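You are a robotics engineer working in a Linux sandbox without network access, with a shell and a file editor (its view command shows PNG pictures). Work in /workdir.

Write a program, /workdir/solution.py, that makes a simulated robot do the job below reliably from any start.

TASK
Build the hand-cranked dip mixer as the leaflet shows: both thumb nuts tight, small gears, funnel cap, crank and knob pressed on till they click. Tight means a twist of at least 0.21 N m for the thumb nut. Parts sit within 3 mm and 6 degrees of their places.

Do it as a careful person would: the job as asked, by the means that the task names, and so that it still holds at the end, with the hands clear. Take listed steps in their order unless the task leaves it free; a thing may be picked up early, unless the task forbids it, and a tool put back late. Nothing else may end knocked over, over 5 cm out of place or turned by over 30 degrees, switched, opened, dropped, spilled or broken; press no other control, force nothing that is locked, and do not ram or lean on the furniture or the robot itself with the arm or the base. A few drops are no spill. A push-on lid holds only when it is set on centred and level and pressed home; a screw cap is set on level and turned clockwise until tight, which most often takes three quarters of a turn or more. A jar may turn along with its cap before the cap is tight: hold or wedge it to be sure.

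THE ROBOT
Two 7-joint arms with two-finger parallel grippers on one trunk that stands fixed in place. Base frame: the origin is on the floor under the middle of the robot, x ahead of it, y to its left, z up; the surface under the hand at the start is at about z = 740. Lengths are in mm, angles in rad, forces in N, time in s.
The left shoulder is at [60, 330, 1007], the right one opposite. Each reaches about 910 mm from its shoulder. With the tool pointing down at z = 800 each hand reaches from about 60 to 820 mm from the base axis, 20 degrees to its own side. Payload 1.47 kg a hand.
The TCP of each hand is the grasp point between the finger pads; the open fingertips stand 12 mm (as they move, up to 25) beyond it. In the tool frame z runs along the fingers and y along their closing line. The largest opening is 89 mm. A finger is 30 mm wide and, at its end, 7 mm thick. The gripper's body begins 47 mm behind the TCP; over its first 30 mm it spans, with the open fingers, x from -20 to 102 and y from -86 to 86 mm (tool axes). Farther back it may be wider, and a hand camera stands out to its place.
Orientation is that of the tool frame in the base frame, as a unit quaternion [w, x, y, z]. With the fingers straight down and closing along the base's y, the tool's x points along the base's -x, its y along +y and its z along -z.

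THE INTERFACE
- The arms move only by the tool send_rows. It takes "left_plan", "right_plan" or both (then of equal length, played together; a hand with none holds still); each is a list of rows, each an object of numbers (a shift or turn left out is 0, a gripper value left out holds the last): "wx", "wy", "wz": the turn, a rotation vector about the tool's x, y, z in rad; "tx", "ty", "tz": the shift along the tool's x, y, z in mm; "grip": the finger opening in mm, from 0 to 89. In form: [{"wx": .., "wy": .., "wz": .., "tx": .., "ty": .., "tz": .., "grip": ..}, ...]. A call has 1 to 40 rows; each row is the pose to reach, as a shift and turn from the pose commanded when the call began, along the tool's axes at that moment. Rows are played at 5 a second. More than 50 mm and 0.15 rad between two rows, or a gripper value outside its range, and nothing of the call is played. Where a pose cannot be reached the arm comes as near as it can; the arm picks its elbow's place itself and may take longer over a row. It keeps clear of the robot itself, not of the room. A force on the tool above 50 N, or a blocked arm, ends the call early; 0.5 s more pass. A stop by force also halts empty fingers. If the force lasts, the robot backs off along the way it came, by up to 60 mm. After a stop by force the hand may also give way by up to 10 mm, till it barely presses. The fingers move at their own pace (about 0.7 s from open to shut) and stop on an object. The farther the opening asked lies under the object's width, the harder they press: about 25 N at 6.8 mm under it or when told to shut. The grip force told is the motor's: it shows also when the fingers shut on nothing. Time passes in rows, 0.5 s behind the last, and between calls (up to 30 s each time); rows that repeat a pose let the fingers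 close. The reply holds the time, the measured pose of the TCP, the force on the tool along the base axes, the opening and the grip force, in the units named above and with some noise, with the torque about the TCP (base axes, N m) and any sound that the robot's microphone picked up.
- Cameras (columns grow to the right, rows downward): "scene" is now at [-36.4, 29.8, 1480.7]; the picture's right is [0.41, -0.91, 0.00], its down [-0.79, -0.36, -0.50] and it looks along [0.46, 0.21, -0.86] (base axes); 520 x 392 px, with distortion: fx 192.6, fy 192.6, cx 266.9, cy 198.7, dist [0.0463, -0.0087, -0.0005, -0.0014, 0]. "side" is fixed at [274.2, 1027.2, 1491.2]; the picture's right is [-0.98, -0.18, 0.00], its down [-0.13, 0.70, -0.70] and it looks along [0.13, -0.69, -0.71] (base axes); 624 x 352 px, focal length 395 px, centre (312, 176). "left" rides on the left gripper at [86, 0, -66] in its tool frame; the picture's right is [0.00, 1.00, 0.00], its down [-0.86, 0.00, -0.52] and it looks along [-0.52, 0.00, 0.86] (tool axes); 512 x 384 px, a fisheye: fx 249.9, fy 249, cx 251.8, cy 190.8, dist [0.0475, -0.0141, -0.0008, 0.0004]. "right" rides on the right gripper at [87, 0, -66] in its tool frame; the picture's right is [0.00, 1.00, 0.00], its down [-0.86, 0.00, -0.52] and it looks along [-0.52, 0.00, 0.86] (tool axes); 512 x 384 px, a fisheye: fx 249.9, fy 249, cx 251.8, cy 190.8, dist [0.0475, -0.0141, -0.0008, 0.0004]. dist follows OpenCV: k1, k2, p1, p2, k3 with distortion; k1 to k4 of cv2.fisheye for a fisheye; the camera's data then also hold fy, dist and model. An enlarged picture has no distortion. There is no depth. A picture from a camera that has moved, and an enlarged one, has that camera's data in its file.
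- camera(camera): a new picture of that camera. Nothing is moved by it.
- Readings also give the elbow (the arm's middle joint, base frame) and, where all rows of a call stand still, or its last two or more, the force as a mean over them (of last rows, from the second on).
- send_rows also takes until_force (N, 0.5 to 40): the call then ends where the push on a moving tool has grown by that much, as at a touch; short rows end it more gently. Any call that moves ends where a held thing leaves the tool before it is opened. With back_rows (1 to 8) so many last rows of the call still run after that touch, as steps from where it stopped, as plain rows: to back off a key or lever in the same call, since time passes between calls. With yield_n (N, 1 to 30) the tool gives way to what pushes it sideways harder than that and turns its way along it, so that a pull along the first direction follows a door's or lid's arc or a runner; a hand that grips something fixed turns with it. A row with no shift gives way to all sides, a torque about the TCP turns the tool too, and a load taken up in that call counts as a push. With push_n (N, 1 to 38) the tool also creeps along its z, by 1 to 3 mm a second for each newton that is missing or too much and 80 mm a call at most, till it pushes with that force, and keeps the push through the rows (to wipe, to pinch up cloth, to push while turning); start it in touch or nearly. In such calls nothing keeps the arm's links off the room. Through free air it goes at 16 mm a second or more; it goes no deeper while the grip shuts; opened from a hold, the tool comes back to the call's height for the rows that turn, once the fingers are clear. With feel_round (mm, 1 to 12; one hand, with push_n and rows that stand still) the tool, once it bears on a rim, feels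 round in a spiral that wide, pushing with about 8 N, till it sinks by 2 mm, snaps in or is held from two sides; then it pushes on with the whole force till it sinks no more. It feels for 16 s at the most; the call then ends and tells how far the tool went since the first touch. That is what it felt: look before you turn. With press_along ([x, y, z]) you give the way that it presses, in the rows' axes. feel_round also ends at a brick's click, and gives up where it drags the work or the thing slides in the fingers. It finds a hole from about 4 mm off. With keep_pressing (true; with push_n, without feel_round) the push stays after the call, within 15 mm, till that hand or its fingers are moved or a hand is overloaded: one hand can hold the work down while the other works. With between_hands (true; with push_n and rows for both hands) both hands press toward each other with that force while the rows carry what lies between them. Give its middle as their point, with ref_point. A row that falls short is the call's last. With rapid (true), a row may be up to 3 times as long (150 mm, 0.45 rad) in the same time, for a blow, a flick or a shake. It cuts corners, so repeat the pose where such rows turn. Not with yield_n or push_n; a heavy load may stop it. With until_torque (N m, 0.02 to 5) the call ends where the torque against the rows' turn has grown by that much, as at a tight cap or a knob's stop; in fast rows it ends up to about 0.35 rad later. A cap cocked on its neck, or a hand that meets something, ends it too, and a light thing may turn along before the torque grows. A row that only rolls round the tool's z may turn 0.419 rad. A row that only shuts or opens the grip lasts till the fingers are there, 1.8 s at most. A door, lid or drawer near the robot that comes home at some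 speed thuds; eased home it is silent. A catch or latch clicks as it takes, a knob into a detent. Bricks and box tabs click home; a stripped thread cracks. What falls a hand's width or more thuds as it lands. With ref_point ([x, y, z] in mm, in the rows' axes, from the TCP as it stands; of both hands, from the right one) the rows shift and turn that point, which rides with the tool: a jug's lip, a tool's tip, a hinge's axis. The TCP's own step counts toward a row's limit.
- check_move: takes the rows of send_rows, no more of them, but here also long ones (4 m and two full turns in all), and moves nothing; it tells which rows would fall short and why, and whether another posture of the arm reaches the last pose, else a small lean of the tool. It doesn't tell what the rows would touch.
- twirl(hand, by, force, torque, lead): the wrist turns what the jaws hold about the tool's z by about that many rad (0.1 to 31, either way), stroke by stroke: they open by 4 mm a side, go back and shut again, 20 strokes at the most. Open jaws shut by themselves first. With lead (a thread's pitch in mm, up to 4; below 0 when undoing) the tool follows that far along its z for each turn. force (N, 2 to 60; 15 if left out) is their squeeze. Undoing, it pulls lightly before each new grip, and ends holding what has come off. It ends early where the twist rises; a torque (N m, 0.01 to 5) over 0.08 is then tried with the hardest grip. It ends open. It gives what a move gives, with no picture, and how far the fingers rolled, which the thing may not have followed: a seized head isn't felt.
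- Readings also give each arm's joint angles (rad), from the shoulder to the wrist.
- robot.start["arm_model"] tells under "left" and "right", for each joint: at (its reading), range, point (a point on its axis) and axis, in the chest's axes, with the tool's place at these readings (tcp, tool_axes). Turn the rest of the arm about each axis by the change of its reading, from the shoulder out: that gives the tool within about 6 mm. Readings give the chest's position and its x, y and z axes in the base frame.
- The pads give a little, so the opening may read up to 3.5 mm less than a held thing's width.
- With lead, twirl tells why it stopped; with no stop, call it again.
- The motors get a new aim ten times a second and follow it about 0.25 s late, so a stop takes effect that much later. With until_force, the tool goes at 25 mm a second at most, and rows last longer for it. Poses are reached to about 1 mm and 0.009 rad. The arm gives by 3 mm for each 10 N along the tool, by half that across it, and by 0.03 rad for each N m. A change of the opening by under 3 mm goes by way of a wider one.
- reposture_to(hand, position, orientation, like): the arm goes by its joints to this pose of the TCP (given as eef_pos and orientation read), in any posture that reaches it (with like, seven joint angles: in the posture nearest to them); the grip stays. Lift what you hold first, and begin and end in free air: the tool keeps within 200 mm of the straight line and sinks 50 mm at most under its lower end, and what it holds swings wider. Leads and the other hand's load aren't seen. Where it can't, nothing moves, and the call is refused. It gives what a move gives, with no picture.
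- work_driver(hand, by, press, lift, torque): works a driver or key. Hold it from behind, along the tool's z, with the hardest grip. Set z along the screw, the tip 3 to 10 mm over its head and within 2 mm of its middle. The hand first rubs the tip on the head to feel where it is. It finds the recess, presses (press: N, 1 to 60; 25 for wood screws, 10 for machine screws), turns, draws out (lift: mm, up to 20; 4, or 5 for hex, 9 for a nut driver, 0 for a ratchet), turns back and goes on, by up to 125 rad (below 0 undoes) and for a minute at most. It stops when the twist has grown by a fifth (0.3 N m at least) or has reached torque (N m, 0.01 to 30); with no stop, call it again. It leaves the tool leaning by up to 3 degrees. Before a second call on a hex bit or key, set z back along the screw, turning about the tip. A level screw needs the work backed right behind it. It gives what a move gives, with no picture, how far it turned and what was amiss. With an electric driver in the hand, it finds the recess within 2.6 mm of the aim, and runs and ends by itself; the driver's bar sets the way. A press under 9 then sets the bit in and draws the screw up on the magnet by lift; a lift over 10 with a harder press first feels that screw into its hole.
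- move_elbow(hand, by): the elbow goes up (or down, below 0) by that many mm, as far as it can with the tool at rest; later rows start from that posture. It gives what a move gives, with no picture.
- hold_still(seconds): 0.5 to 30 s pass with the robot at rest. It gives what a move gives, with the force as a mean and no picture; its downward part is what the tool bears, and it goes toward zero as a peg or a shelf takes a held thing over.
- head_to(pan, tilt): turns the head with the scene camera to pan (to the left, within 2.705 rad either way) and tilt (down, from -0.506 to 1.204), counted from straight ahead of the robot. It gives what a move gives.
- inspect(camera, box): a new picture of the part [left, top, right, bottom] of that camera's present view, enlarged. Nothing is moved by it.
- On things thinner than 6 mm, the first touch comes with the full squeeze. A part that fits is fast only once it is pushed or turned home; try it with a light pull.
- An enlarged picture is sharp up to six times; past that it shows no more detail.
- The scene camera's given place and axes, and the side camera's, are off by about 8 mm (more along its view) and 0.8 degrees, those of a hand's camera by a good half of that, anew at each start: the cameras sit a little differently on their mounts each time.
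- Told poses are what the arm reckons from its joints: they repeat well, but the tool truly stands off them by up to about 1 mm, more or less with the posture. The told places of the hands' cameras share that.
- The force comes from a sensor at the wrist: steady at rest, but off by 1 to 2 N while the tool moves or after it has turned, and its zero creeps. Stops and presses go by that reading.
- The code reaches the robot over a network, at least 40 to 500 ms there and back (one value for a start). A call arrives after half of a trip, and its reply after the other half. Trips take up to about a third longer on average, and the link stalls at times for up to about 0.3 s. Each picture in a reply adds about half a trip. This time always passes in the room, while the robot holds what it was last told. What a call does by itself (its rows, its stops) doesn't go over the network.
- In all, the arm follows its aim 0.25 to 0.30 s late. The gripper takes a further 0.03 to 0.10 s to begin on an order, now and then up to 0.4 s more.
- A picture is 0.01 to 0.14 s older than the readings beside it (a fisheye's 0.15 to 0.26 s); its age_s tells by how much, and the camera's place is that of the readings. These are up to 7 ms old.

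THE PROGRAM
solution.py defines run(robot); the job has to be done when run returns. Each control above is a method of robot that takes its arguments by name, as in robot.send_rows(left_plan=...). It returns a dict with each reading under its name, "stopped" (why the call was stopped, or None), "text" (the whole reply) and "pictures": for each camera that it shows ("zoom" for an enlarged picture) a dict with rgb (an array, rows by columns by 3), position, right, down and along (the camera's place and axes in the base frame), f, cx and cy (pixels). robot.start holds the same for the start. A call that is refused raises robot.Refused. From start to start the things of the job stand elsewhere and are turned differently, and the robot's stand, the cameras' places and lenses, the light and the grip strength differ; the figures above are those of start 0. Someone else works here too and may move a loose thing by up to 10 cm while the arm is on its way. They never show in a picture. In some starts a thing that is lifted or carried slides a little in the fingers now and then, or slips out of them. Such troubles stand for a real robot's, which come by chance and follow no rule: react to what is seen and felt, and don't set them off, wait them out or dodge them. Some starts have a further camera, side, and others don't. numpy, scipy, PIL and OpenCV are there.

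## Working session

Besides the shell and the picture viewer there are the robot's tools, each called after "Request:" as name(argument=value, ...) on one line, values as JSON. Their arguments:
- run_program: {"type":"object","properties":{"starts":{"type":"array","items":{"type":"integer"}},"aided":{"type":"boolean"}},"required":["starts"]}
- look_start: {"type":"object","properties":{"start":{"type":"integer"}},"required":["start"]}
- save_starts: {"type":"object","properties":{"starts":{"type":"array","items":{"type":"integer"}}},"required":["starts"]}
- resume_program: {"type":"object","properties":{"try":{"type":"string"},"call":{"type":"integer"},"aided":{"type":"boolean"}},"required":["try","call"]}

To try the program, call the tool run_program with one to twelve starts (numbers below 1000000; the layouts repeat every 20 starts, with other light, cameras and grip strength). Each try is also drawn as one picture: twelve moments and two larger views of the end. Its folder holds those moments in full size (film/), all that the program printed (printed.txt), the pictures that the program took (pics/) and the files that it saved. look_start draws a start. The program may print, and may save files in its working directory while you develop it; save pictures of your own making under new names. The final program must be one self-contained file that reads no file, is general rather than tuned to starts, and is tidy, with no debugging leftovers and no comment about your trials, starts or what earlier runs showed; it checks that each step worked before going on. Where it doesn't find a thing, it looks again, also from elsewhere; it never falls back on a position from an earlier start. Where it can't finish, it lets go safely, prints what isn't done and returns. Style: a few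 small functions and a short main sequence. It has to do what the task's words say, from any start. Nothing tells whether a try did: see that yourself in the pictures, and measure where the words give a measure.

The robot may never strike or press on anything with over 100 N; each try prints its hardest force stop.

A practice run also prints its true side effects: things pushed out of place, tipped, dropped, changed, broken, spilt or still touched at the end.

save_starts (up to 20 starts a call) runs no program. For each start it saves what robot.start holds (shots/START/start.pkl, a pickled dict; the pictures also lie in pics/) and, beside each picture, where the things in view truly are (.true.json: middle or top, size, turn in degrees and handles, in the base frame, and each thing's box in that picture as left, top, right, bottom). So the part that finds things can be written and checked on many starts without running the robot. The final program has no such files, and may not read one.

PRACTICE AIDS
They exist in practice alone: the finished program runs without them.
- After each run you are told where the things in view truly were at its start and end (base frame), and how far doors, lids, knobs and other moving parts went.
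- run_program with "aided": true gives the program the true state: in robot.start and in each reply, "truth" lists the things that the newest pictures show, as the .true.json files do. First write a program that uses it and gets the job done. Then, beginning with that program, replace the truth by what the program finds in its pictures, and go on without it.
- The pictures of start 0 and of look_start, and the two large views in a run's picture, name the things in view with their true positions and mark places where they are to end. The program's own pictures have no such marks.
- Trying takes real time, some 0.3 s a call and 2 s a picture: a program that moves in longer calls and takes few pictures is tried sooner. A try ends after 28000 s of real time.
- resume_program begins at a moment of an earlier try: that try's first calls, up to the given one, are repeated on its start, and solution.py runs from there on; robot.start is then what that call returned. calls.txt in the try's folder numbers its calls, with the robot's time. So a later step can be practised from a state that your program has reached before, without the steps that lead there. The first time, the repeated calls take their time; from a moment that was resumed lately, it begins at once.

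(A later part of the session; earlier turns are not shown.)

```bash
cd /workdir && cat src/a_geom.py src/b_shape.py src/c_parts.py
```

```text
import collections
import functools
import itertools

import cv2
import numpy as np
from scipy import ndimage
from scipy.spatial import Delaunay, cKDTree
from scipy.spatial.transform import Rotation

# ---------------------------------------------------------------- poses (4 x 4, mm and rad)

X, Y, Z = np.eye(3)
TABLE = 740.0
CHANCE = np.random.default_rng(0)


def pose(shift=(0, 0, 0), turn=(0, 0, 0)):
    T = np.eye(4)
    T[:3, :3] = cv2.Rodrigues(np.array(turn, float))[0]
    T[:3, 3] = shift
    return T


DOWN = pose(turn=np.pi * Y)
inv = np.linalg.inv


def unit(v):
    return v / (np.linalg.norm(v, axis=-1, keepdims=True) + 1e-12)


def circle(count):
    return np.arange(count) * 2 * np.pi / count


def apply(T, points):
    return points @ T[:3, :3].T + T[:3, 3]


def turn_of(T):
    return Rotation.from_matrix(T[:3, :3]).as_rotvec()


def yaw_of(T):
    return np.arctan2(T[1, 0], T[0, 0])


def angle(a, b):
    return np.arccos(np.clip(unit(a) @ unit(b), -1, 1))


def raised(T, dz):
    return pose(dz * Z) @ T


def turned(T, turn, point):
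    """T turned about a point, both given in the base frame."""
    return pose(point, turn) @ pose(-np.asarray(point)) @ T


def gap(A, B):
    """Distance and angle between two poses."""
    return np.linalg.norm(A[:3, 3] - B[:3, 3]), np.linalg.norm(turn_of(inv(A) @ B))


# ---------------------------------------------------------------- shapes of the parts

def lathe(*profile, at=(0, 0)):
    """A turned solid; the profile lists radius, height, radius, height, ... from the bottom up."""
    return 'lathe', np.array(at, float), np.reshape(profile, (-1, 2)).astype(float)


def prism(outline, bottom, top):
    return 'prism', np.array(outline, float), (bottom, top)


def wire(*points):
    return 'wire', np.array(points, float), None


def oblong(half_x, half_y, corner=0.0, at=(0, 0)):
    arc = np.linspace(0, np.pi / 2, 7 if corner else 1)
    return np.vstack([np.c_[np.cos(arc + k * np.pi / 2), np.sin(arc + k * np.pi / 2)] * corner
                      + np.multiply(signs, (half_x - corner, half_y - corner))
                      for k, signs in enumerate(((1, 1), (-1, 1), (-1, -1), (1, -1)))]) + at


def lobed(radius, depth, count):
    turn = circle(8 * count)
    return np.c_[np.cos(turn), np.sin(turn)] * (radius + depth * np.cos(count * turn))[:, None]


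def along(path, spacing):
    """Evenly spread points on a polyline, with their tangents."""
    steps = np.diff(path, axis=0)
    ends = np.r_[0, np.cumsum(np.linalg.norm(steps, axis=1))]
    count = max(1, int(ends[-1] / spacing))
    s = (np.arange(count) + 0.5) * ends[-1] / count
    i = np.searchsorted(ends, s) - 1
    return np.hstack([path[i] + unit(steps[i]) * (s - ends[i])[:, None], unit(steps[i])])


class Shape:
    """Solids less bores. Smooth solids show only their contours, and bulk only hides and takes up room."""
    CELL = 0.5

    def __init__(self, solids, bores=(), smooth=(), bulk=(), lobes=0):
        self.solids, bulk = (*solids, *smooth), (*smooth, *bulk)
        self.round = lobes > 0 or all(kind == 'lathe' and not plan.any() for kind, plan, _ in solids)
        self.turns = circle(lobes or 24) if self.round else [0]
        paths = [path for piece in (*solids, *bores) for path in self.rims(piece)]
        corners = np.vstack(paths + [path for piece in bulk for path in self.rims(piece)])
        self.low, self.high = corners.min(0), corners.max(0)
        self.centre, self.radius = (self.low + self.high) / 2, np.linalg.norm(self.high - self.low) / 2
        self.spacing = self.radius ** 0.5 / 3.5
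        self.edges = np.vstack([along(path, self.spacing) for path in paths])
        self.origin = self.low - 2
        grid = self.fill((*solids, *bulk), bores)
        self.core = ndimage.binary_erosion(grid)
        skin = np.argwhere(grid & ~self.core)
        skin = skin[CHANCE.permutation(len(skin))]
        blocks = skin // (4 if self.radius < 60 else 8) @ [10 ** 6, 10 ** 3, 1]
        self.skin = skin[np.unique(blocks, return_index=True)[1]] * self.CELL + self.origin
        self.tree, self.sparse = cKDTree(self.skin), self.skin[CHANCE.permutation(len(self.skin))[:600]]

    @staticmethod
    def rims(piece):
        kind, plan, heights = piece
        if kind == 'wire':
            return [plan]
        if kind == 'prism':
            return [np.c_[np.vstack([plan, plan[:1]]), np.full(len(plan) + 1, z)] for z in heights]
        turn = np.linspace(0, 2 * np.pi, 145)
        return [np.c_[plan + r * np.c_[np.cos(turn), np.sin(turn)], np.full(145, z)] for r, z in heights]

    def fill(self, solids, bores):
        nx, ny, nz = np.ceil((self.high + 2 - self.origin) / self.CELL).astype(int)
        layers = np.zeros((nz, ny, nx), np.uint8)
        cells = lambda xy: np.round((xy - self.origin[:2]) / self.CELL * 16).astype(np.int32)
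        for layer, z in zip(layers, self.origin[2] + self.CELL * np.arange(nz)):
            for value, pieces in ((1, solids), (0, bores)):
                for kind, plan, heights in pieces:
                    if kind == 'prism' and heights[0] <= z <= heights[1]:
                        cv2.fillPoly(layer, [cells(plan)], value, shift=4)
                    elif kind == 'lathe' and heights[0, 1] <= z <= heights[-1, 1]:
                        r = np.interp(z, heights[:, 1], heights[:, 0]) / self.CELL + 0.5 - value
                        cv2.circle(layer, cells(plan).tolist(), int(16 * r), value, -1, shift=4)
        return layers.T > 0

    def contains(self, points):
        cells = np.clip(np.rint((points - self.origin) / self.CELL).astype(int), 0, np.array(self.core.shape) - 1)
        return self.core[cells[..., 0], cells[..., 1], cells[..., 2]]

    def hides(self, points, eye):
        """Which of the points this shape hides from the eye, all in its own frame."""
        rays = unit(eye - points)
        with np.errstate(divide='ignore', invalid='ignore'):
            bounds = np.sort([(self.low - points) / rays, (self.high - points) / rays], axis=0)
        near, far = np.maximum(bounds[0].max(1), 0.5), bounds[1].min(1)
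        hidden = far > near
        if hidden.any():
            reach = np.linspace(near[hidden], far[hidden], 64).T
            hidden[hidden] = self.contains(points[hidden, None] + rays[hidden, None] * reach[..., None]).any(1)
        return hidden

    def outline(self, eye):
        """Points and tangents of the edges and of the round walls' contours that the eye sees."""
        lines = [self.edges]
        for _, axis, profile in (piece for piece in self.solids if piece[0] == 'lathe'):
            dx, dy = eye[:2] - axis
            for (r0, z0), (r1, z1) in zip(profile, profile[1:]):
                lean = (r0 + (r1 - r0) * (eye[2] - z0) / max(z1 - z0, 1e-6)) / (np.hypot(dx, dy) + 1e-6)
                for side in (-1, 1) if z1 - z0 > 2 and abs(lean) < 1 else ():
                    turn = np.arctan2(dy, dx) + side * np.arccos(lean)
                    out = np.array([np.cos(turn), np.sin(turn)])
                    lines.append(along(np.array([[*axis + r0 * out, z0], [*axis + r1 * out, z1]]), self.spacing))
        lines = np.vstack(lines)
        return lines[~self.hides(lines[:, :3], eye)]


def holes(thickness, *places):
    return [lathe(r, 0, r, thickness, at=(x, y)) for r, x, y in places]


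POSTS, WHISKS, AXLE, SPOUT = ((-72, 0), (72, 0)), ((-17.5, -10), (17.5, -10)), (0, 30.7), (0, -36)

SHAPES = dict(
    base=Shape([prism(oblong(95, 62, 22), 4, 11), lathe(38.5, 15, 38.5, 20),
                *(lathe(9, 15, 9, 96, 3.9, 96, 3.9, 144.5, 2.9, 146, at=post) for post in POSTS)],
               bulk=[prism(oblong(92, 59, 20), 0, 15)]),
    ring=Shape([lathe(47.8, 0, 47.8, 14)], [lathe(40.6, 0, 40.6, 11.5, 42.2, 14)]),
    bowl=Shape([lathe(37.8, 0, 39.3, 14, 49.2, 50, 51, 70.5)], [lathe(35.4, 5, 46.5, 50, 48.5, 70.5)]),
    deck=Shape([prism(oblong(90, 58, at=(0, 4)), 0, 7), lathe(6, 7, 6, 42, 4, 44, at=AXLE)],
               holes(7, *((4.7, *post) for post in POSTS), *((13, *whisk) for whisk in WHISKS), (7.5, *SPOUT))),
    whisk=Shape([lathe(2.3, 42, 2.3, 64, 11.5, 64, 11.5, 71.5, 15.8, 71.5, 15.8, 74.5, 5.9, 74.5, 5.9, 89, 4.4, 91)],
                smooth=[lathe(3, 0, 9.5, 6, 9.5, 26, 2.3, 42)]),
    small_gear=Shape([lathe(10.1, 0, 10.1, 17.7, 9.3, 19)], [lathe(6, 0, 6, 16)],
                     bulk=[lathe(16, 0, 16, 8, 10, 11)]),
    washer=Shape([lathe(14.8, 0, 14.8, 5.2)], [lathe(6.4, 0, 6.4, 4.2, 7.2, 5.2)]),
    drive_gear=Shape([lathe(26.5, 0, 26.5, 9, 11, 9, 11, 39.7, 9.4, 41.8, 7, 41.8, 7, 53.3, 5.2, 56)],
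                     [lathe(6.3, 0, 6.3, 35)], bulk=[lathe(32.5, 0, 32.5, 7, 26, 8.5)]),
    sleeve=Shape([lathe(9.8, 0, 9.8, 24)], [lathe(5.4, 0, 4.5, 1.3, 4.5, 22.7, 5.4, 24)]),
    cover=Shape([prism(oblong(90, 56, at=(0, 4)), 0, 4), prism(oblong(5.7, 10, 2, at=(0, 1.3)), 4, 21)],
                holes(4, *((4.8, *post) for post in POSTS), (12, *AXLE), (7.3, *SPOUT))),
    nut=Shape([prism(lobed(14.25, 0.55, 12), 4.5, 17)], [lathe(4.15, 0, 4.15, 17)], bulk=[lathe(9, 0, 9, 5)], lobes=12),
    funnel=Shape([lathe(6, 0, 6, 37, 10, 37, 10, 41, 20.7, 52, 20.7, 60.2, 19.7, 61.5)], [lathe(4, 41, 17.1, 52, 17.1, 61.5)]),
    cap=Shape([lathe(24.6, 0, 24.6, 10.5, 23.6, 12)], [lathe(21, 0, 21, 9)]),
    crank=Shape([lathe(13, 0, 13, 18, 11.8, 19.3), lathe(9, 11.5, 9, 19.3, 5, 19.3, 5, 34.5, 3.4, 37, at=(55, 0)),
                 prism(oblong(19, 7.6, at=(31, 0)), 12, 18.6)], [lathe(7, 0, 7, 14)]),
    knob=Shape([lathe(11.2, 0, 11.2, 19, 12.3, 24.5, 11.3, 29.7, 8, 32.5)], [lathe(5, 0, 5, 18)]),
    rack=Shape([prism(oblong(110.5, 24), 70, 78)], holes(78, (13.2, -75, 0), (13.2, 0, 0), (13.2, 75, 0)),
               bulk=[prism(oblong(110.5, 24), 0, 70), prism(oblong(113, 34), 0, 7)]),
    board=Shape([prism(oblong(139.5, 86, 12), 9, 10), prism(oblong(6, 15, at=(31, 54)), 10, 22)],
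                bulk=[prism(oblong(139.5, 86, 12), 0, 10), lathe(9, 10, 9, 19, 5, 19, 5, 30, at=(-108, 54))]),
    rails=Shape([*(prism(oblong(6.5, 140, at=(x, 0)), 0, 14) for x in (-54, 54)),
                 *(prism(oblong(48, 8, at=(0, y)), 0, 8) for y in (-119.5, 119.5))]),
    leaflet=Shape([wire((-210, 130, 3), (-210, 0, 3), (210, 0, 3), (210, 130, 3)), wire((-200, 93, 3), (200, 93, 3))],
                  bulk=[prism(oblong(220, 150, at=(0, 148)), 0, 2)]))

# The leaflet's steps: the part, its place on the base, the part it goes onto, and how far it slides on.
Step = collections.namedtuple('Step', 'kind place mate entry')
STEPS = [Step('ring', (0, 0, 15), 'base', 5), Step('bowl', (0, 0, 20), 'ring', 9), Step('deck', (0, 0, 96), 'base', 50),
         *(Step('whisk', (*at, 31.5), 'deck', 72) for at in WHISKS),
         *(Step('small_gear', (*at, 106), 'whisk', 17) for at in WHISKS),
         Step('washer', (*AXLE, 103), 'deck', 37), Step('drive_gear', (*AXLE, 108), 'deck', 32),
         *(Step('sleeve', (*at, 103), 'base', 43) for at in POSTS), Step('cover', (0, 0, 127), 'base', 37),
         *(Step('nut', (*at, 131), 'base', 15) for at in POSTS), Step('funnel', (*SPOUT, 94), 'deck', 37),
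         Step('cap', (*SPOUT, 147), 'funnel', 9), Step('crank', (*AXLE, 150), 'drive_gear', 14),
         Step('knob', (55, AXLE[1], 169.3), 'crank', 18)]
CLICKING = ('small_gear', 'cap', 'crank', 'knob')
REVERSIBLE = ('ring', 'washer', 'sleeve')

# Where the pads may hold a part: from which height to which, its width there, the place, the closing lines' turns.
Hold = collections.namedtuple('Hold', 'low high width at spins lean', defaults=((0, 0), (0,), 0))
HOLDS = dict(ring=[Hold(6.5, 14, 10, (0, 43), (0, np.pi))], bowl=[Hold(52, 70, 6.4, (0, 44.5), (0, np.pi), -0.19)],
             deck=[Hold(11, 42, 12, AXLE, (0, np.pi, 0.5, -0.5, np.pi + 0.5, np.pi - 0.5))],
             whisk=[Hold(76.5, 89, 11.8)], small_gear=[Hold(8, 18.5, 20.2)], washer=[Hold(-0.5, 5.6, 29.6)],
             drive_gear=[Hold(14, 40, 22)], sleeve=[Hold(4, 24, 19.6)], nut=[Hold(5, 17, 29, (0, 0), (np.pi / 12,))],
             cover=[Hold(6.5, 21, 11.4, (0, -1), (np.pi / 2, -np.pi / 2))], funnel=[Hold(50, 61, 41.4)],
             cap=[Hold(2.5, 11, 49.2)], knob=[Hold(6, 28, 24)],
             crank=[Hold(4, 18, 26, (0, 0), (0, np.pi)), Hold(9, 19, 77, (25.5, 0), (np.pi / 2, -np.pi / 2))])
```

```bash
cd /workdir && cat src/d_view.py src/e_map.py src/f_arm.py
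```

```text
# ---------------------------------------------------------------- pictures, and fitting shapes to them

EDGE_ERROR = 0.06


def unhidden(points, eye, blockers):
    seen = np.ones(len(points), bool)
    for shape, T in blockers:
        seen[seen] = ~shape.hides(apply(inv(T), points[seen]), apply(inv(T), eye))
    return seen


class View:
    """An enlarged picture of a hand's camera; riders on the hand and other blockers are (shape, pose) pairs."""

    def __init__(self, picture, eye, mount, riders):
        axes = np.transpose([picture[name] for name in ('right', 'down', 'along')])
        self.told = pose(eye, Rotation.from_matrix(axes).as_rotvec())
        self.f, self.middle = picture['f'], np.array([picture['cx'], picture['cy']])
        self.rgb, self.mount, self.riders, self.blockers, self.gradients = picture['rgb'], mount, riders, [], {}

    @property
    def T(self):
        return self.told @ self.mount

    def pixels(self, points):
        local = apply(inv(self.T), points)
        return (self.f * local[..., :2] / np.maximum(local[..., 2:], 1) + self.middle).astype(np.float32)

    def shows(self, points):
        pixels = self.pixels(points)
        seen = ((pixels > 4) & (pixels < np.array(self.rgb.shape[1::-1]) - 4)).all(-1)
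        seen[seen] = unhidden(points[seen], self.T[:3, 3], self.riders + self.blockers)
        return seen

    def slopes(self, pixels, across, blur):
        """How steeply the colour changes across the given directions, more than along them."""
        level = max(0, round(2 * np.log2(blur / 0.8)))
        if level not in self.gradients:
            smooth = cv2.GaussianBlur(self.rgb.astype(np.float32), None, 0.8 * 2 ** (level / 2))
            pair = [cv2.Sobel(smooth, -1, 1 - k, k, scale=2 ** (level / 2) / 8) for k in (0, 1)]
            self.gradients = {level: (pair, 0.7 + 2 * np.median(np.linalg.norm(pair[0][::7, ::7], axis=2)))}
        pair, noise = self.gradients[level]
        gx, gy = (cv2.remap(g, pixels, None, cv2.INTER_LINEAR) for g in pair)
        u, v = across.T[:, :, None, None]
        return np.maximum(np.linalg.norm(gx * u + gy * v, axis=2) - np.linalg.norm(gx * v - gy * u, axis=2), 0) / noise


def edge_profiles(view, shape, T, reach):
    """The visible edge points, their normals, and how edge-like the picture is along these (0 to 1)."""
    eye = view.T[:3, 3]
    lines = shape.outline(apply(inv(T), eye))
    lines = lines[view.shows(apply(T, lines[:, :3]))]
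    if len(lines) < 10:
        return None
    points = apply(T, lines[:, :3])
    normals = unit(np.cross(lines[:, 3:] @ T[:3, :3].T, points - eye))
    pixel = np.mean(np.linalg.norm(points - eye, axis=1)) / view.f
    step = max(reach / 16, 0.7 * pixel)
    pixels = view.pixels(points[:, None] + normals[:, None] * np.arange(-20, 21)[:, None] * step)
    slopes = ndimage.white_tophat(view.slopes(pixels, unit(pixels[:, -1] - pixels[:, 0]), step / pixel), (1, 11))
    profiles = slopes / np.hypot(ndimage.maximum_filter1d(slopes, 7), 1.5)
    profiles[:, [0, -1]] = 0
    return points, normals / step, profiles


def sampled(profiles, steps):
    """Each profile's values at its row of steps from the middle."""
    whole, part = np.divmod(np.clip(steps + 20, 0, 39.99).astype(np.float32), 1)
    whole = np.arange(len(profiles))[:, None] * 41 + whole.astype(int)
    return profiles.take(whole) * (1 - part) + profiles.take(whole + 1) * part


def best_change(profiles, effects, spread, so_far):
    """The change that puts most edge points on edges: a random search that narrows down, then least squares.

    effects tells how many profile steps each point moves for each number of the change."""
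    some = CHANCE.permutation(len(profiles))[:30 * len(spread) + 150]
    changes, prior = np.zeros((len(spread), 1)), np.diag(spread ** -2.0)
    for size in 6 * 0.68 ** np.arange(8):
        root = np.linalg.cholesky(inv(effects[some].T @ effects[some] / len(some) / size ** 2 + prior))
        parents = changes[:, CHANCE.integers(changes.shape[1], size=160)]
        changes = np.c_[changes, parents + root @ CHANCE.normal(size=parents.shape) * CHANCE.uniform(0.1, 0.8, 160)]
        match = sampled(profiles[some], effects[some] @ changes).mean(0)
        changes = changes[:, np.argsort(0.015 * np.log1p(((so_far + changes.T) / spread) ** 2).sum(1) - match)[:12]]
    change, near = changes[:, 0], np.arange(-3, 3.1, 0.5)
    for _ in range(6):
        weights = sampled(profiles, (effects @ change)[:, None] + near) ** 4 * np.exp(-near ** 2 / 4) + 1e-9
        weights /= weights.sum() * np.mean(np.sum(effects[:, :3] ** 2, axis=1)) * EDGE_ERROR ** 2
        change = change + np.linalg.solve(effects.T * weights.sum(1) @ effects + prior,
                                          1.5 * effects.T @ (weights @ near) - prior @ (so_far + change))
    return change, sampled(profiles, (effects @ change)[:, None]).mean()


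def fit(shape, T, views, spread, reaches, frame=None):
    """The pose near T that suits the views best, and the share of the shape's edges found there.

    spread: how far it may shift along and turn about the axes of frame (six numbers). With six more
    for the camera's mount, the mount that the views share is corrected in place."""
    frame = pose(apply(T, shape.centre)) if frame is None else frame
    spread, total, match, start = np.array(spread, float), np.zeros(len(spread)), 0.0, T
    for reach in reaches:
        profiles, effects = [], []
        for view in views:
            if found := edge_profiles(view, shape, T, reach):
                points, normals, profile = found
                effect = [sign * np.c_[normals @ F[:3, :3], np.cross(points - F[:3, 3], normals) @ F[:3, :3]]
                          for sign, F in ((1, pose(frame[:3, :3] @ total[:3]) @ frame), (-1, view.T))]
                profiles.append(profile)
                effects.append(np.hstack(effect)[:, :len(spread)])
        if not profiles:
            return T, 0.0
        change, match = best_change(np.vstack(profiles), np.vstack(effects), spread, total)
        total += change
        T = frame @ pose(total[:3], total[3:6]) @ inv(frame) @ start
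        if len(spread) > 6:
            views[0].mount[:] = views[0].mount @ pose(change[6:9], change[9:])
    return T, match


# ---------------------------------------------------------------- the table seen from above

# Brightness, red less green and green less blue, relative to the table: middle and tolerance of each.
COLOURS = dict(red=((0.8, 1.05, 0.05), (0.5, 0.3, 0.15)), orange=((1.0, 0.6, 0.37), (0.5, 0.13, 0.2)),
               green=((1.05, -0.27, 0.07), (0.45, 0.11, 0.12)), black=((0.4, 0.0, -0.1), (0.25, 0.12, 0.2)),
               pale=((1.8, 0.0, -0.05), (0.5, 0.08, 0.1)), metal=((1.5, 0.0, -0.08), (0.7, 0.08, 0.1)),
               wood=((1.15, 0.3, 0.2), (0.5, 0.12, 0.12)), glass=((0.85, -0.05, -0.08), (0.2, 0.05, 0.05)))


def table_colour(views):
    pixels = np.vstack([view.rgb[::8, ::8].reshape(-1, 3) for view in views]).astype(float)
    return np.median(pixels[(np.ptp(pixels, axis=1) < 0.33 * pixels.max(1)) & (pixels.max(1) > 60)], axis=0)


class Map:
    """Edges and colours on which several views agree, in level layers of a grid over the table."""
    CELL, RISE = 2.0, 2.5

    def __init__(self, views, low, high):
        self.views, self.low, self.layers = views, np.array(low, float), {}
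        self.size = (np.subtract(high, low) / self.CELL).astype(int)
        self.flat = [self.flatten(view, table_colour([v for v in views if v.mount is view.mount])) for view in views]

    def flatten(self, view, grey):
        """The view as if taken straight down, a pixel to the millimetre on the table: edges and colours."""
        T = view.T
        corner = np.array([[u, v, 1] for u in (0, 512) for v in (0, 512)]) - [*view.middle, 0]
        rays = (corner / [view.f, view.f, 1]) @ T[:3, :3].T
        height = T[2, 3] - TABLE
        spots = np.clip(rays[:, :2] / np.maximum(-rays[:, 2:], 0.1), -1.2, 1.2) * height
        start, size = spots.min(0), np.ptp(spots, axis=0).astype(int)
        x, y = np.meshgrid(*map(np.arange, size), indexing='ij')
        pixels = view.pixels(np.dstack([x, y, 0 * x]) + [*(start + T[:2, 3]), TABLE])
        rgb = cv2.remap(view.rgb / grey, pixels, None, cv2.INTER_LINEAR, borderMode=cv2.BORDER_REPLICATE).astype(np.float32)
        valid = ((pixels > 2) & (pixels < 509)).all(2)
        smooth = cv2.GaussianBlur(np.sqrt(rgb + 0.1), None, 0.9)
        slope = cv2.Sobel(smooth, -1, 0, 1) + 1j * cv2.Sobel(smooth, -1, 1, 0)
        power = np.sum(np.abs(slope) ** 2, axis=2)
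        sharp = cv2.morphologyEx(np.sqrt(power), cv2.MORPH_TOPHAT, np.ones((5, 5))) ** 2
        edges = np.sum(slope ** 2, axis=2) / (power + 1e-9) * 3 * sharp / (sharp + cv2.dilate(sharp, np.ones((3, 3))) + 0.016)
        bright = rgb.mean(2) + 1e-3
        colour = np.dstack([bright, -np.diff(rgb, axis=2) / bright[..., None]])
        shrink = lambda image: cv2.blur((image * valid[..., None]).astype(np.float32), (2, 2))
        return T[:3, 3], start - 0.5, shrink(np.dstack([edges.real, edges.imag, valid])), shrink(np.dstack([colour, valid]))

    def ignore(self, shape, T):
        """Rubs out the edges of a thing that is known, or all of it if it bears a print."""
        for eye, start, edges, _ in self.flat:
            if np.linalg.norm(apply(T, shape.centre)[:2] - eye[:2]) < 330 + shape.radius:
                points = apply(T, shape.skin if shape is SHAPES['leaflet'] else shape.outline(apply(inv(T), eye))[:, :3]) - eye
                for row, column in (points[:, :2] * (TABLE - eye[2]) / points[:, 2:] - start).astype(int).tolist():
                    edges[max(row - 2, 0):max(row + 4, 0), max(column - 2, 0):max(column + 4, 0), :2] = 0
        self.layers = {key: layer for key, layer in self.layers.items() if key[1] in COLOURS}

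    def blend(self, level, which):
        """The mean of the views' edges (which = 0) or colours (1) in one layer, and the number of views."""
        total = np.zeros((*self.size, 3 + which), np.float32)
        for eye, start, *images in self.flat:
            scale = (eye[2] - TABLE) / (eye[2] - TABLE - level * self.RISE)
            first = (self.low - eye[:2]) * scale - start
            warp = np.array([[self.CELL * scale, 0, first[1]], [0, self.CELL * scale, first[0]]])
            total += cv2.warpAffine(images[which], warp, self.size[::-1], flags=cv2.INTER_LINEAR | cv2.WARP_INVERSE_MAP)
        return total[..., :-1] / np.maximum(total[..., -1:], 1.5 - which), total[..., -1]

    def layer(self, level, channel):
        """One layer, flattened and padded: an edge direction (0 to 7) or the likeness to a named colour."""
        if (level, channel) not in self.layers:
            values = self.blend(level, channel in COLOURS)[0]
            if channel in COLOURS:
                new = {name: np.clip(2 - np.abs((values - middle) / width).astype(np.float32).max(2), 0, 1)
                       for name, (middle, width) in COLOURS.items()}
            else:
                new = {k: values @ np.float32([np.cos(k * np.pi / 4), np.sin(k * np.pi / 4)]) for k in range(8)}
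            for key, image in new.items():
                self.layers[level, key] = np.pad((60 * image).astype(np.int8).ravel(), 130 * self.size[1])
        return self.layers[level, channel]

    def mean_of(self, points, channels):
        """For every cell: the mean of the layers' values at these points, were the cell their origin."""
        total = np.zeros(self.size.prod(), np.int16)
        cells = np.rint((points - TABLE * Z) / [self.CELL, self.CELL, self.RISE]).astype(int)
        for (i, j, level), channel in zip(cells.tolist(), channels):
            first = (130 + i) * self.size[1] + j
            total += self.layer(level, channel)[first:first + len(total)]
        return total.reshape(self.size) / np.float32(60 * len(points))

    def candidates(self, shape, colour, tilts, yaws, heights):
        """The poses in which the shape, resting at one of the heights, suits the map best, and their scores."""
        best, poses = np.zeros(self.size, np.float32), []
        which = np.zeros(self.size, int)
        lit = ndimage.uniform_filter(np.float32(self.blend(0, 1)[0][..., 0] > 0.6), 40) > 0.35
        for tilt in tilts:
            R = pose(turn=tilt) @ pose(-shape.centre)
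            lines, faces = top_view(shape, R)
            lift = TABLE - apply(R, shape.skin)[:, 2].min()
            for yaw, height in itertools.product(yaws if np.any(tilt) or not shape.round else [0], heights):
                T = pose((lift + height) * Z, yaw * Z) @ R
                tangents = lines[:, 3:] @ T[:3, :3].T
                directions = np.rint(np.arctan2(tangents[:, 1], tangents[:, 0]) * 8 / np.pi + 4).astype(int) % 8
                edges = [np.maximum(self.mean_of(apply(T, lines[half, :3]), directions[half].tolist()), 0)
                         for half in np.split(np.arange(len(lines)), 2)]
                score = np.sqrt(edges[0] * edges[1]) * (0.05 + self.mean_of(apply(T, faces), [colour] * len(faces))) * lit
                which[score > best] = len(poses)
                best = np.maximum(best, score)
                poses.append(T)
        peaks = np.argwhere((best == ndimage.maximum_filter(best, 7)) & (best > 0.04))
        peaks = sorted(map(tuple, peaks), key=lambda cell: -best[cell])[:80]
        return [(pose([*(self.low + self.CELL * np.array(cell)), 0]) @ poses[which[cell]], best[cell]) for cell in peaks]


def top_view(shape, R):
    """Edge points, lengthwise ones first, and face points of a shape, turned by R, that show from all round above."""
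    eyes = apply(inv(R), np.array([[0, 0, 900], [300, 0, 900], [-300, 0, 900], [0, 300, 900], [0, -300, 900]]))
    lines = shape.outline(eyes[0])
    lines = lines[np.abs(lines[:, 3:] @ R[2, :3]) < 0.9]
    lines = lines[sum(shape.hides(lines[:, :3] + 3 * R[2, :3], eye) for eye in eyes) < 1]
    heights = shape.skin @ R[2, :3]
    faces = shape.skin[heights < heights.min() + 110]
    faces = faces[sum(shape.hides(faces, eye) for eye in eyes) < 1]
    pick = lambda rows, count: rows[np.linspace(0, len(rows) - 1, count).astype(int)]
    lengthwise = np.abs(lines[:, 3:] @ R[0, :3]) - np.abs(lines[:, 3:] @ R[1, :3])
    middle = np.clip(0, *np.percentile(lengthwise, [10, 90]))
    return np.vstack([pick(lines[lengthwise >= middle], 28), pick(lines[lengthwise <= middle], 28)]), pick(faces, 18)


# ---------------------------------------------------------------- the arms

CAMERA, SIGHT = np.array([86.4, 0, -66.9]), np.array([-0.518, 0, 0.856])


class Trouble(Exception):
    """A step did not go as planned, and has to be begun again."""


def tip_of(width):
    """How far the fingertips stand beyond the TCP."""
    return np.sqrt(55 ** 2 - (width / 2 - 9) ** 2) - 30


def hand_boxes(width, spare=0):
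    """Boxes round one half of the hand as its finger opens by spare: finger, backing, knuckles, body, camera, plug, wrist."""
    inner, outer, tip = width / 2, width / 2 + spare, tip_of(width)
    return np.array([[(-15, inner, tip - 42), (15, outer + 7, tip)], [(-8, inner, tip - 62), (8, outer + 14, tip - 10)],
                     [(-13, inner + 3, tip - 75), (13, outer + 27, tip - 42)], [(-13, 0, -110), (13, outer + 48, tip - 62)],
                     [(-30, 0, -160), (38, 54, -47)], [(0, 0, -125), (110, 16, -62)], [(-57, 0, -160), (0, 30, -80)],
                     [(-52, 0, -300), (52, 52, -160)]])


def hand_distance(T, boxes, points):
    """How far the hand at T keeps from the points, up to 30 mm."""
    local = (points - T[:3, 3]) @ T[:3, :3]
    local[:, 1] = np.abs(local[:, 1])
    local = local[(local[:, 2] < 55) & (local[:, 1] < boxes[3, 1, 1] + 30) & (np.abs(local[:, 0] - 26) < 114)]
    outside = np.maximum(boxes[:, None, 0] - local, local - boxes[:, None, 1])
    return np.sqrt(np.min(np.sum(np.maximum(outside, 0) ** 2, axis=2), initial=900))


FINGER = Shape([prism(oblong(17, 4.5, at=(0, 3.5)), -45, 1.2), prism(oblong(9, 7, at=(0, 8)), -45, -8.5),
                prism(oblong(15, 14, at=(0, 14)), -80, -40)])


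class Arm:
    """mount corrects the camera's pose; load is the thing in the hand, held its pose there, gripped its width."""

    def __init__(self, robot, side):
        self.robot, self.side, self.mount = robot, side, np.eye(4)
        self.load, self.held, self.gripped, self.heard = None, None, 0, ''
        model, chest = robot.start['arm_model'][side], np.transpose(robot.start['chest axes'])
        self.points = np.array(model['point']) @ chest.T + robot.start['chest position']
        self.axes = unit(np.array(model['axis']) @ chest.T)
        self.rest, self.limits = np.array(model['at']), np.array(model['range'])
        self.read(robot.start)
        self.rest_tool = self.tool

    def read(self, reply):
        value = lambda name: np.array(reply[f'{self.side}_{name}'], float)
        self.tool = pose(value('eef_pos'), Rotation.from_quat(np.roll(value('orientation'), -1)).as_rotvec())
        self.joints, self.width, self.force = value('joint angles'), float(value('width')), value('contact_force')
        self.squeezing = value('grasp_force') > 3 or self.width < 3
        self.heard += str(reply.get('heard', ''))
        if self.load:
            self.load.T = self.tool @ self.held
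        return reply

    def do(self, control, **arguments):
        try:
            reply = self.read(getattr(self.robot, control)(**arguments))
        except self.robot.Refused as refusal:
            raise Trouble(f'refused: {refusal}') from None
        if self.load and self.width < 0.5 * self.gripped:
            lost, self.load = self.load, None
            raise Trouble(f'the {lost.kind} has slipped out of the fingers')
        return reply

    def chain(self, joints):
        """The tool's pose at these joint angles, and a point on each joint's axis with that axis."""
        T, points, axes = np.eye(4), [], []
        for point, axis, by in zip(self.points, self.axes, joints - self.rest):
            points.append(apply(T, point))
            axes.append(T[:3, :3] @ axis)
            step = pose(turn=axis * by)
            step[:3, 3] = point - step[:3, :3] @ point
            T = T @ step
        return T @ self.rest_tool, np.array(points), np.array(axes)

    def solve(self, goal):
        """Joint angles for the goal with the elbow up and room to move on, or None."""
        wrist = goal[:3, 3] - 247 * goal[:3, 2] - self.points[0]
        if np.linalg.norm(wrist) > 760:
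            return None
        joints = np.array([np.arctan2(wrist[1], wrist[0]) * self.axes[0][2], 0, 0, 1.9, 0, 1.3, 0])
        T, _, axes = self.chain(joints)
        joints[6] = turn_of(goal @ inv(T)) @ axes[6]
        for _ in range(20):
            T, points, axes = self.chain(joints)
            error = np.r_[(goal[:3, 3] - T[:3, 3]) / 300, turn_of(goal @ inv(T))]
            if np.abs(error).max() < 2e-3:
                joints[6] = (joints[6] + np.pi) % (2 * np.pi) - np.pi
                room = np.minimum(joints - self.limits[:, 0], self.limits[:, 1] - joints)
                roomy = (room > [0.2, 0.1, 0, 0.08, 0.2, 0.15, 0.25]).all() and joints[3] > 0.7 and joints[5] > 0.3
                return joints if roomy else None
            J = np.hstack([np.cross(axes, T[:3, 3] - points) / 300, axes]).T * [1, 1, 0, 1, 1, 1, 1]
            step = J.T @ np.linalg.solve(J @ J.T + 1e-3 * np.eye(6), error)
            joints += step * min(1, 0.5 / np.abs(step).max())
        return None

    def nearest(self, goals):
        """Of the goals that can be reached, the one that takes the least joint motion."""
        options = [(np.linalg.norm(joints - self.joints), goal) for goal in goals if (joints := self.solve(goal)) is not None]
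        return min(options, key=lambda option: option[0], default=(0, None))[1]

    def jump(self, goal, joints):
        """Goes to the goal by the joints."""
        orientation = np.roll(Rotation.from_matrix(goal[:3, :3]).as_quat(), 1)
        return self.do('reposture_to', hand=self.side, position=goal[:3, 3].tolist(),
                       orientation=orientation.tolist(), like=joints.tolist())

    def move(self, goal, step=30, wait=0, **options):
        """Goes straight to the goal, by step mm a row, and stays there for wait more rows."""
        change = inv(self.tool) @ goal
        change = np.r_[change[:3, 3], turn_of(change)]
        count = min(40 - wait, 1 + int(max(np.linalg.norm(change[:3]) / step, np.linalg.norm(change[3:]) / 0.12)))
        rows = [dict(zip(('tx', 'ty', 'tz', 'wx', 'wy', 'wz'), (change * min(1, (k + 1) / count)).tolist()))
                for k in range(count + wait)]
        return self.do('send_rows', **{self.side + '_plan': rows}, **options)

    def grip(self, width):
        return self.do('send_rows', **{self.side + '_plan': [{'grip': float(np.clip(width, 0, 89))}] * 2})

    def riders(self, tool, loaded=True):
        """The fingers and the opaque load as (shape, pose) pairs, were the hand at this pose."""
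        finger = pose([0, self.width / 2, tip_of(self.width)])
        load = [(self.load.shape, tool @ self.held)] if loaded and self.load and self.load.kind != 'cover' else []
        return [(FINGER, tool @ pose(turn=turn * Z) @ finger) for turn in (0, np.pi)] + load

    def look(self, point, radius, loaded=True):
        """An enlarged picture of what lies within radius of the point."""
        self.do('hold_still', seconds=0.5)
        ray = apply(inv(self.tool), point) - CAMERA
        aside, ahead = np.array([Y, np.cross(SIGHT, Y)]) @ ray, SIGHT @ ray
        half = np.clip(270 * np.arctan2(radius, np.linalg.norm(ray)), 40, 165)
        middle = np.array([252, 191]) + unit(aside) * 252 * np.arctan2(np.linalg.norm(aside), ahead)
        middle = np.clip(middle, half, np.array([512, 384]) - half)
        box = np.r_[middle - half, middle + half].astype(int).tolist()
        picture = self.robot.inspect(camera=self.side, box=box)['pictures']['zoom']
        return View(picture, apply(self.tool, CAMERA), self.mount, self.riders(self.tool, loaded))
```

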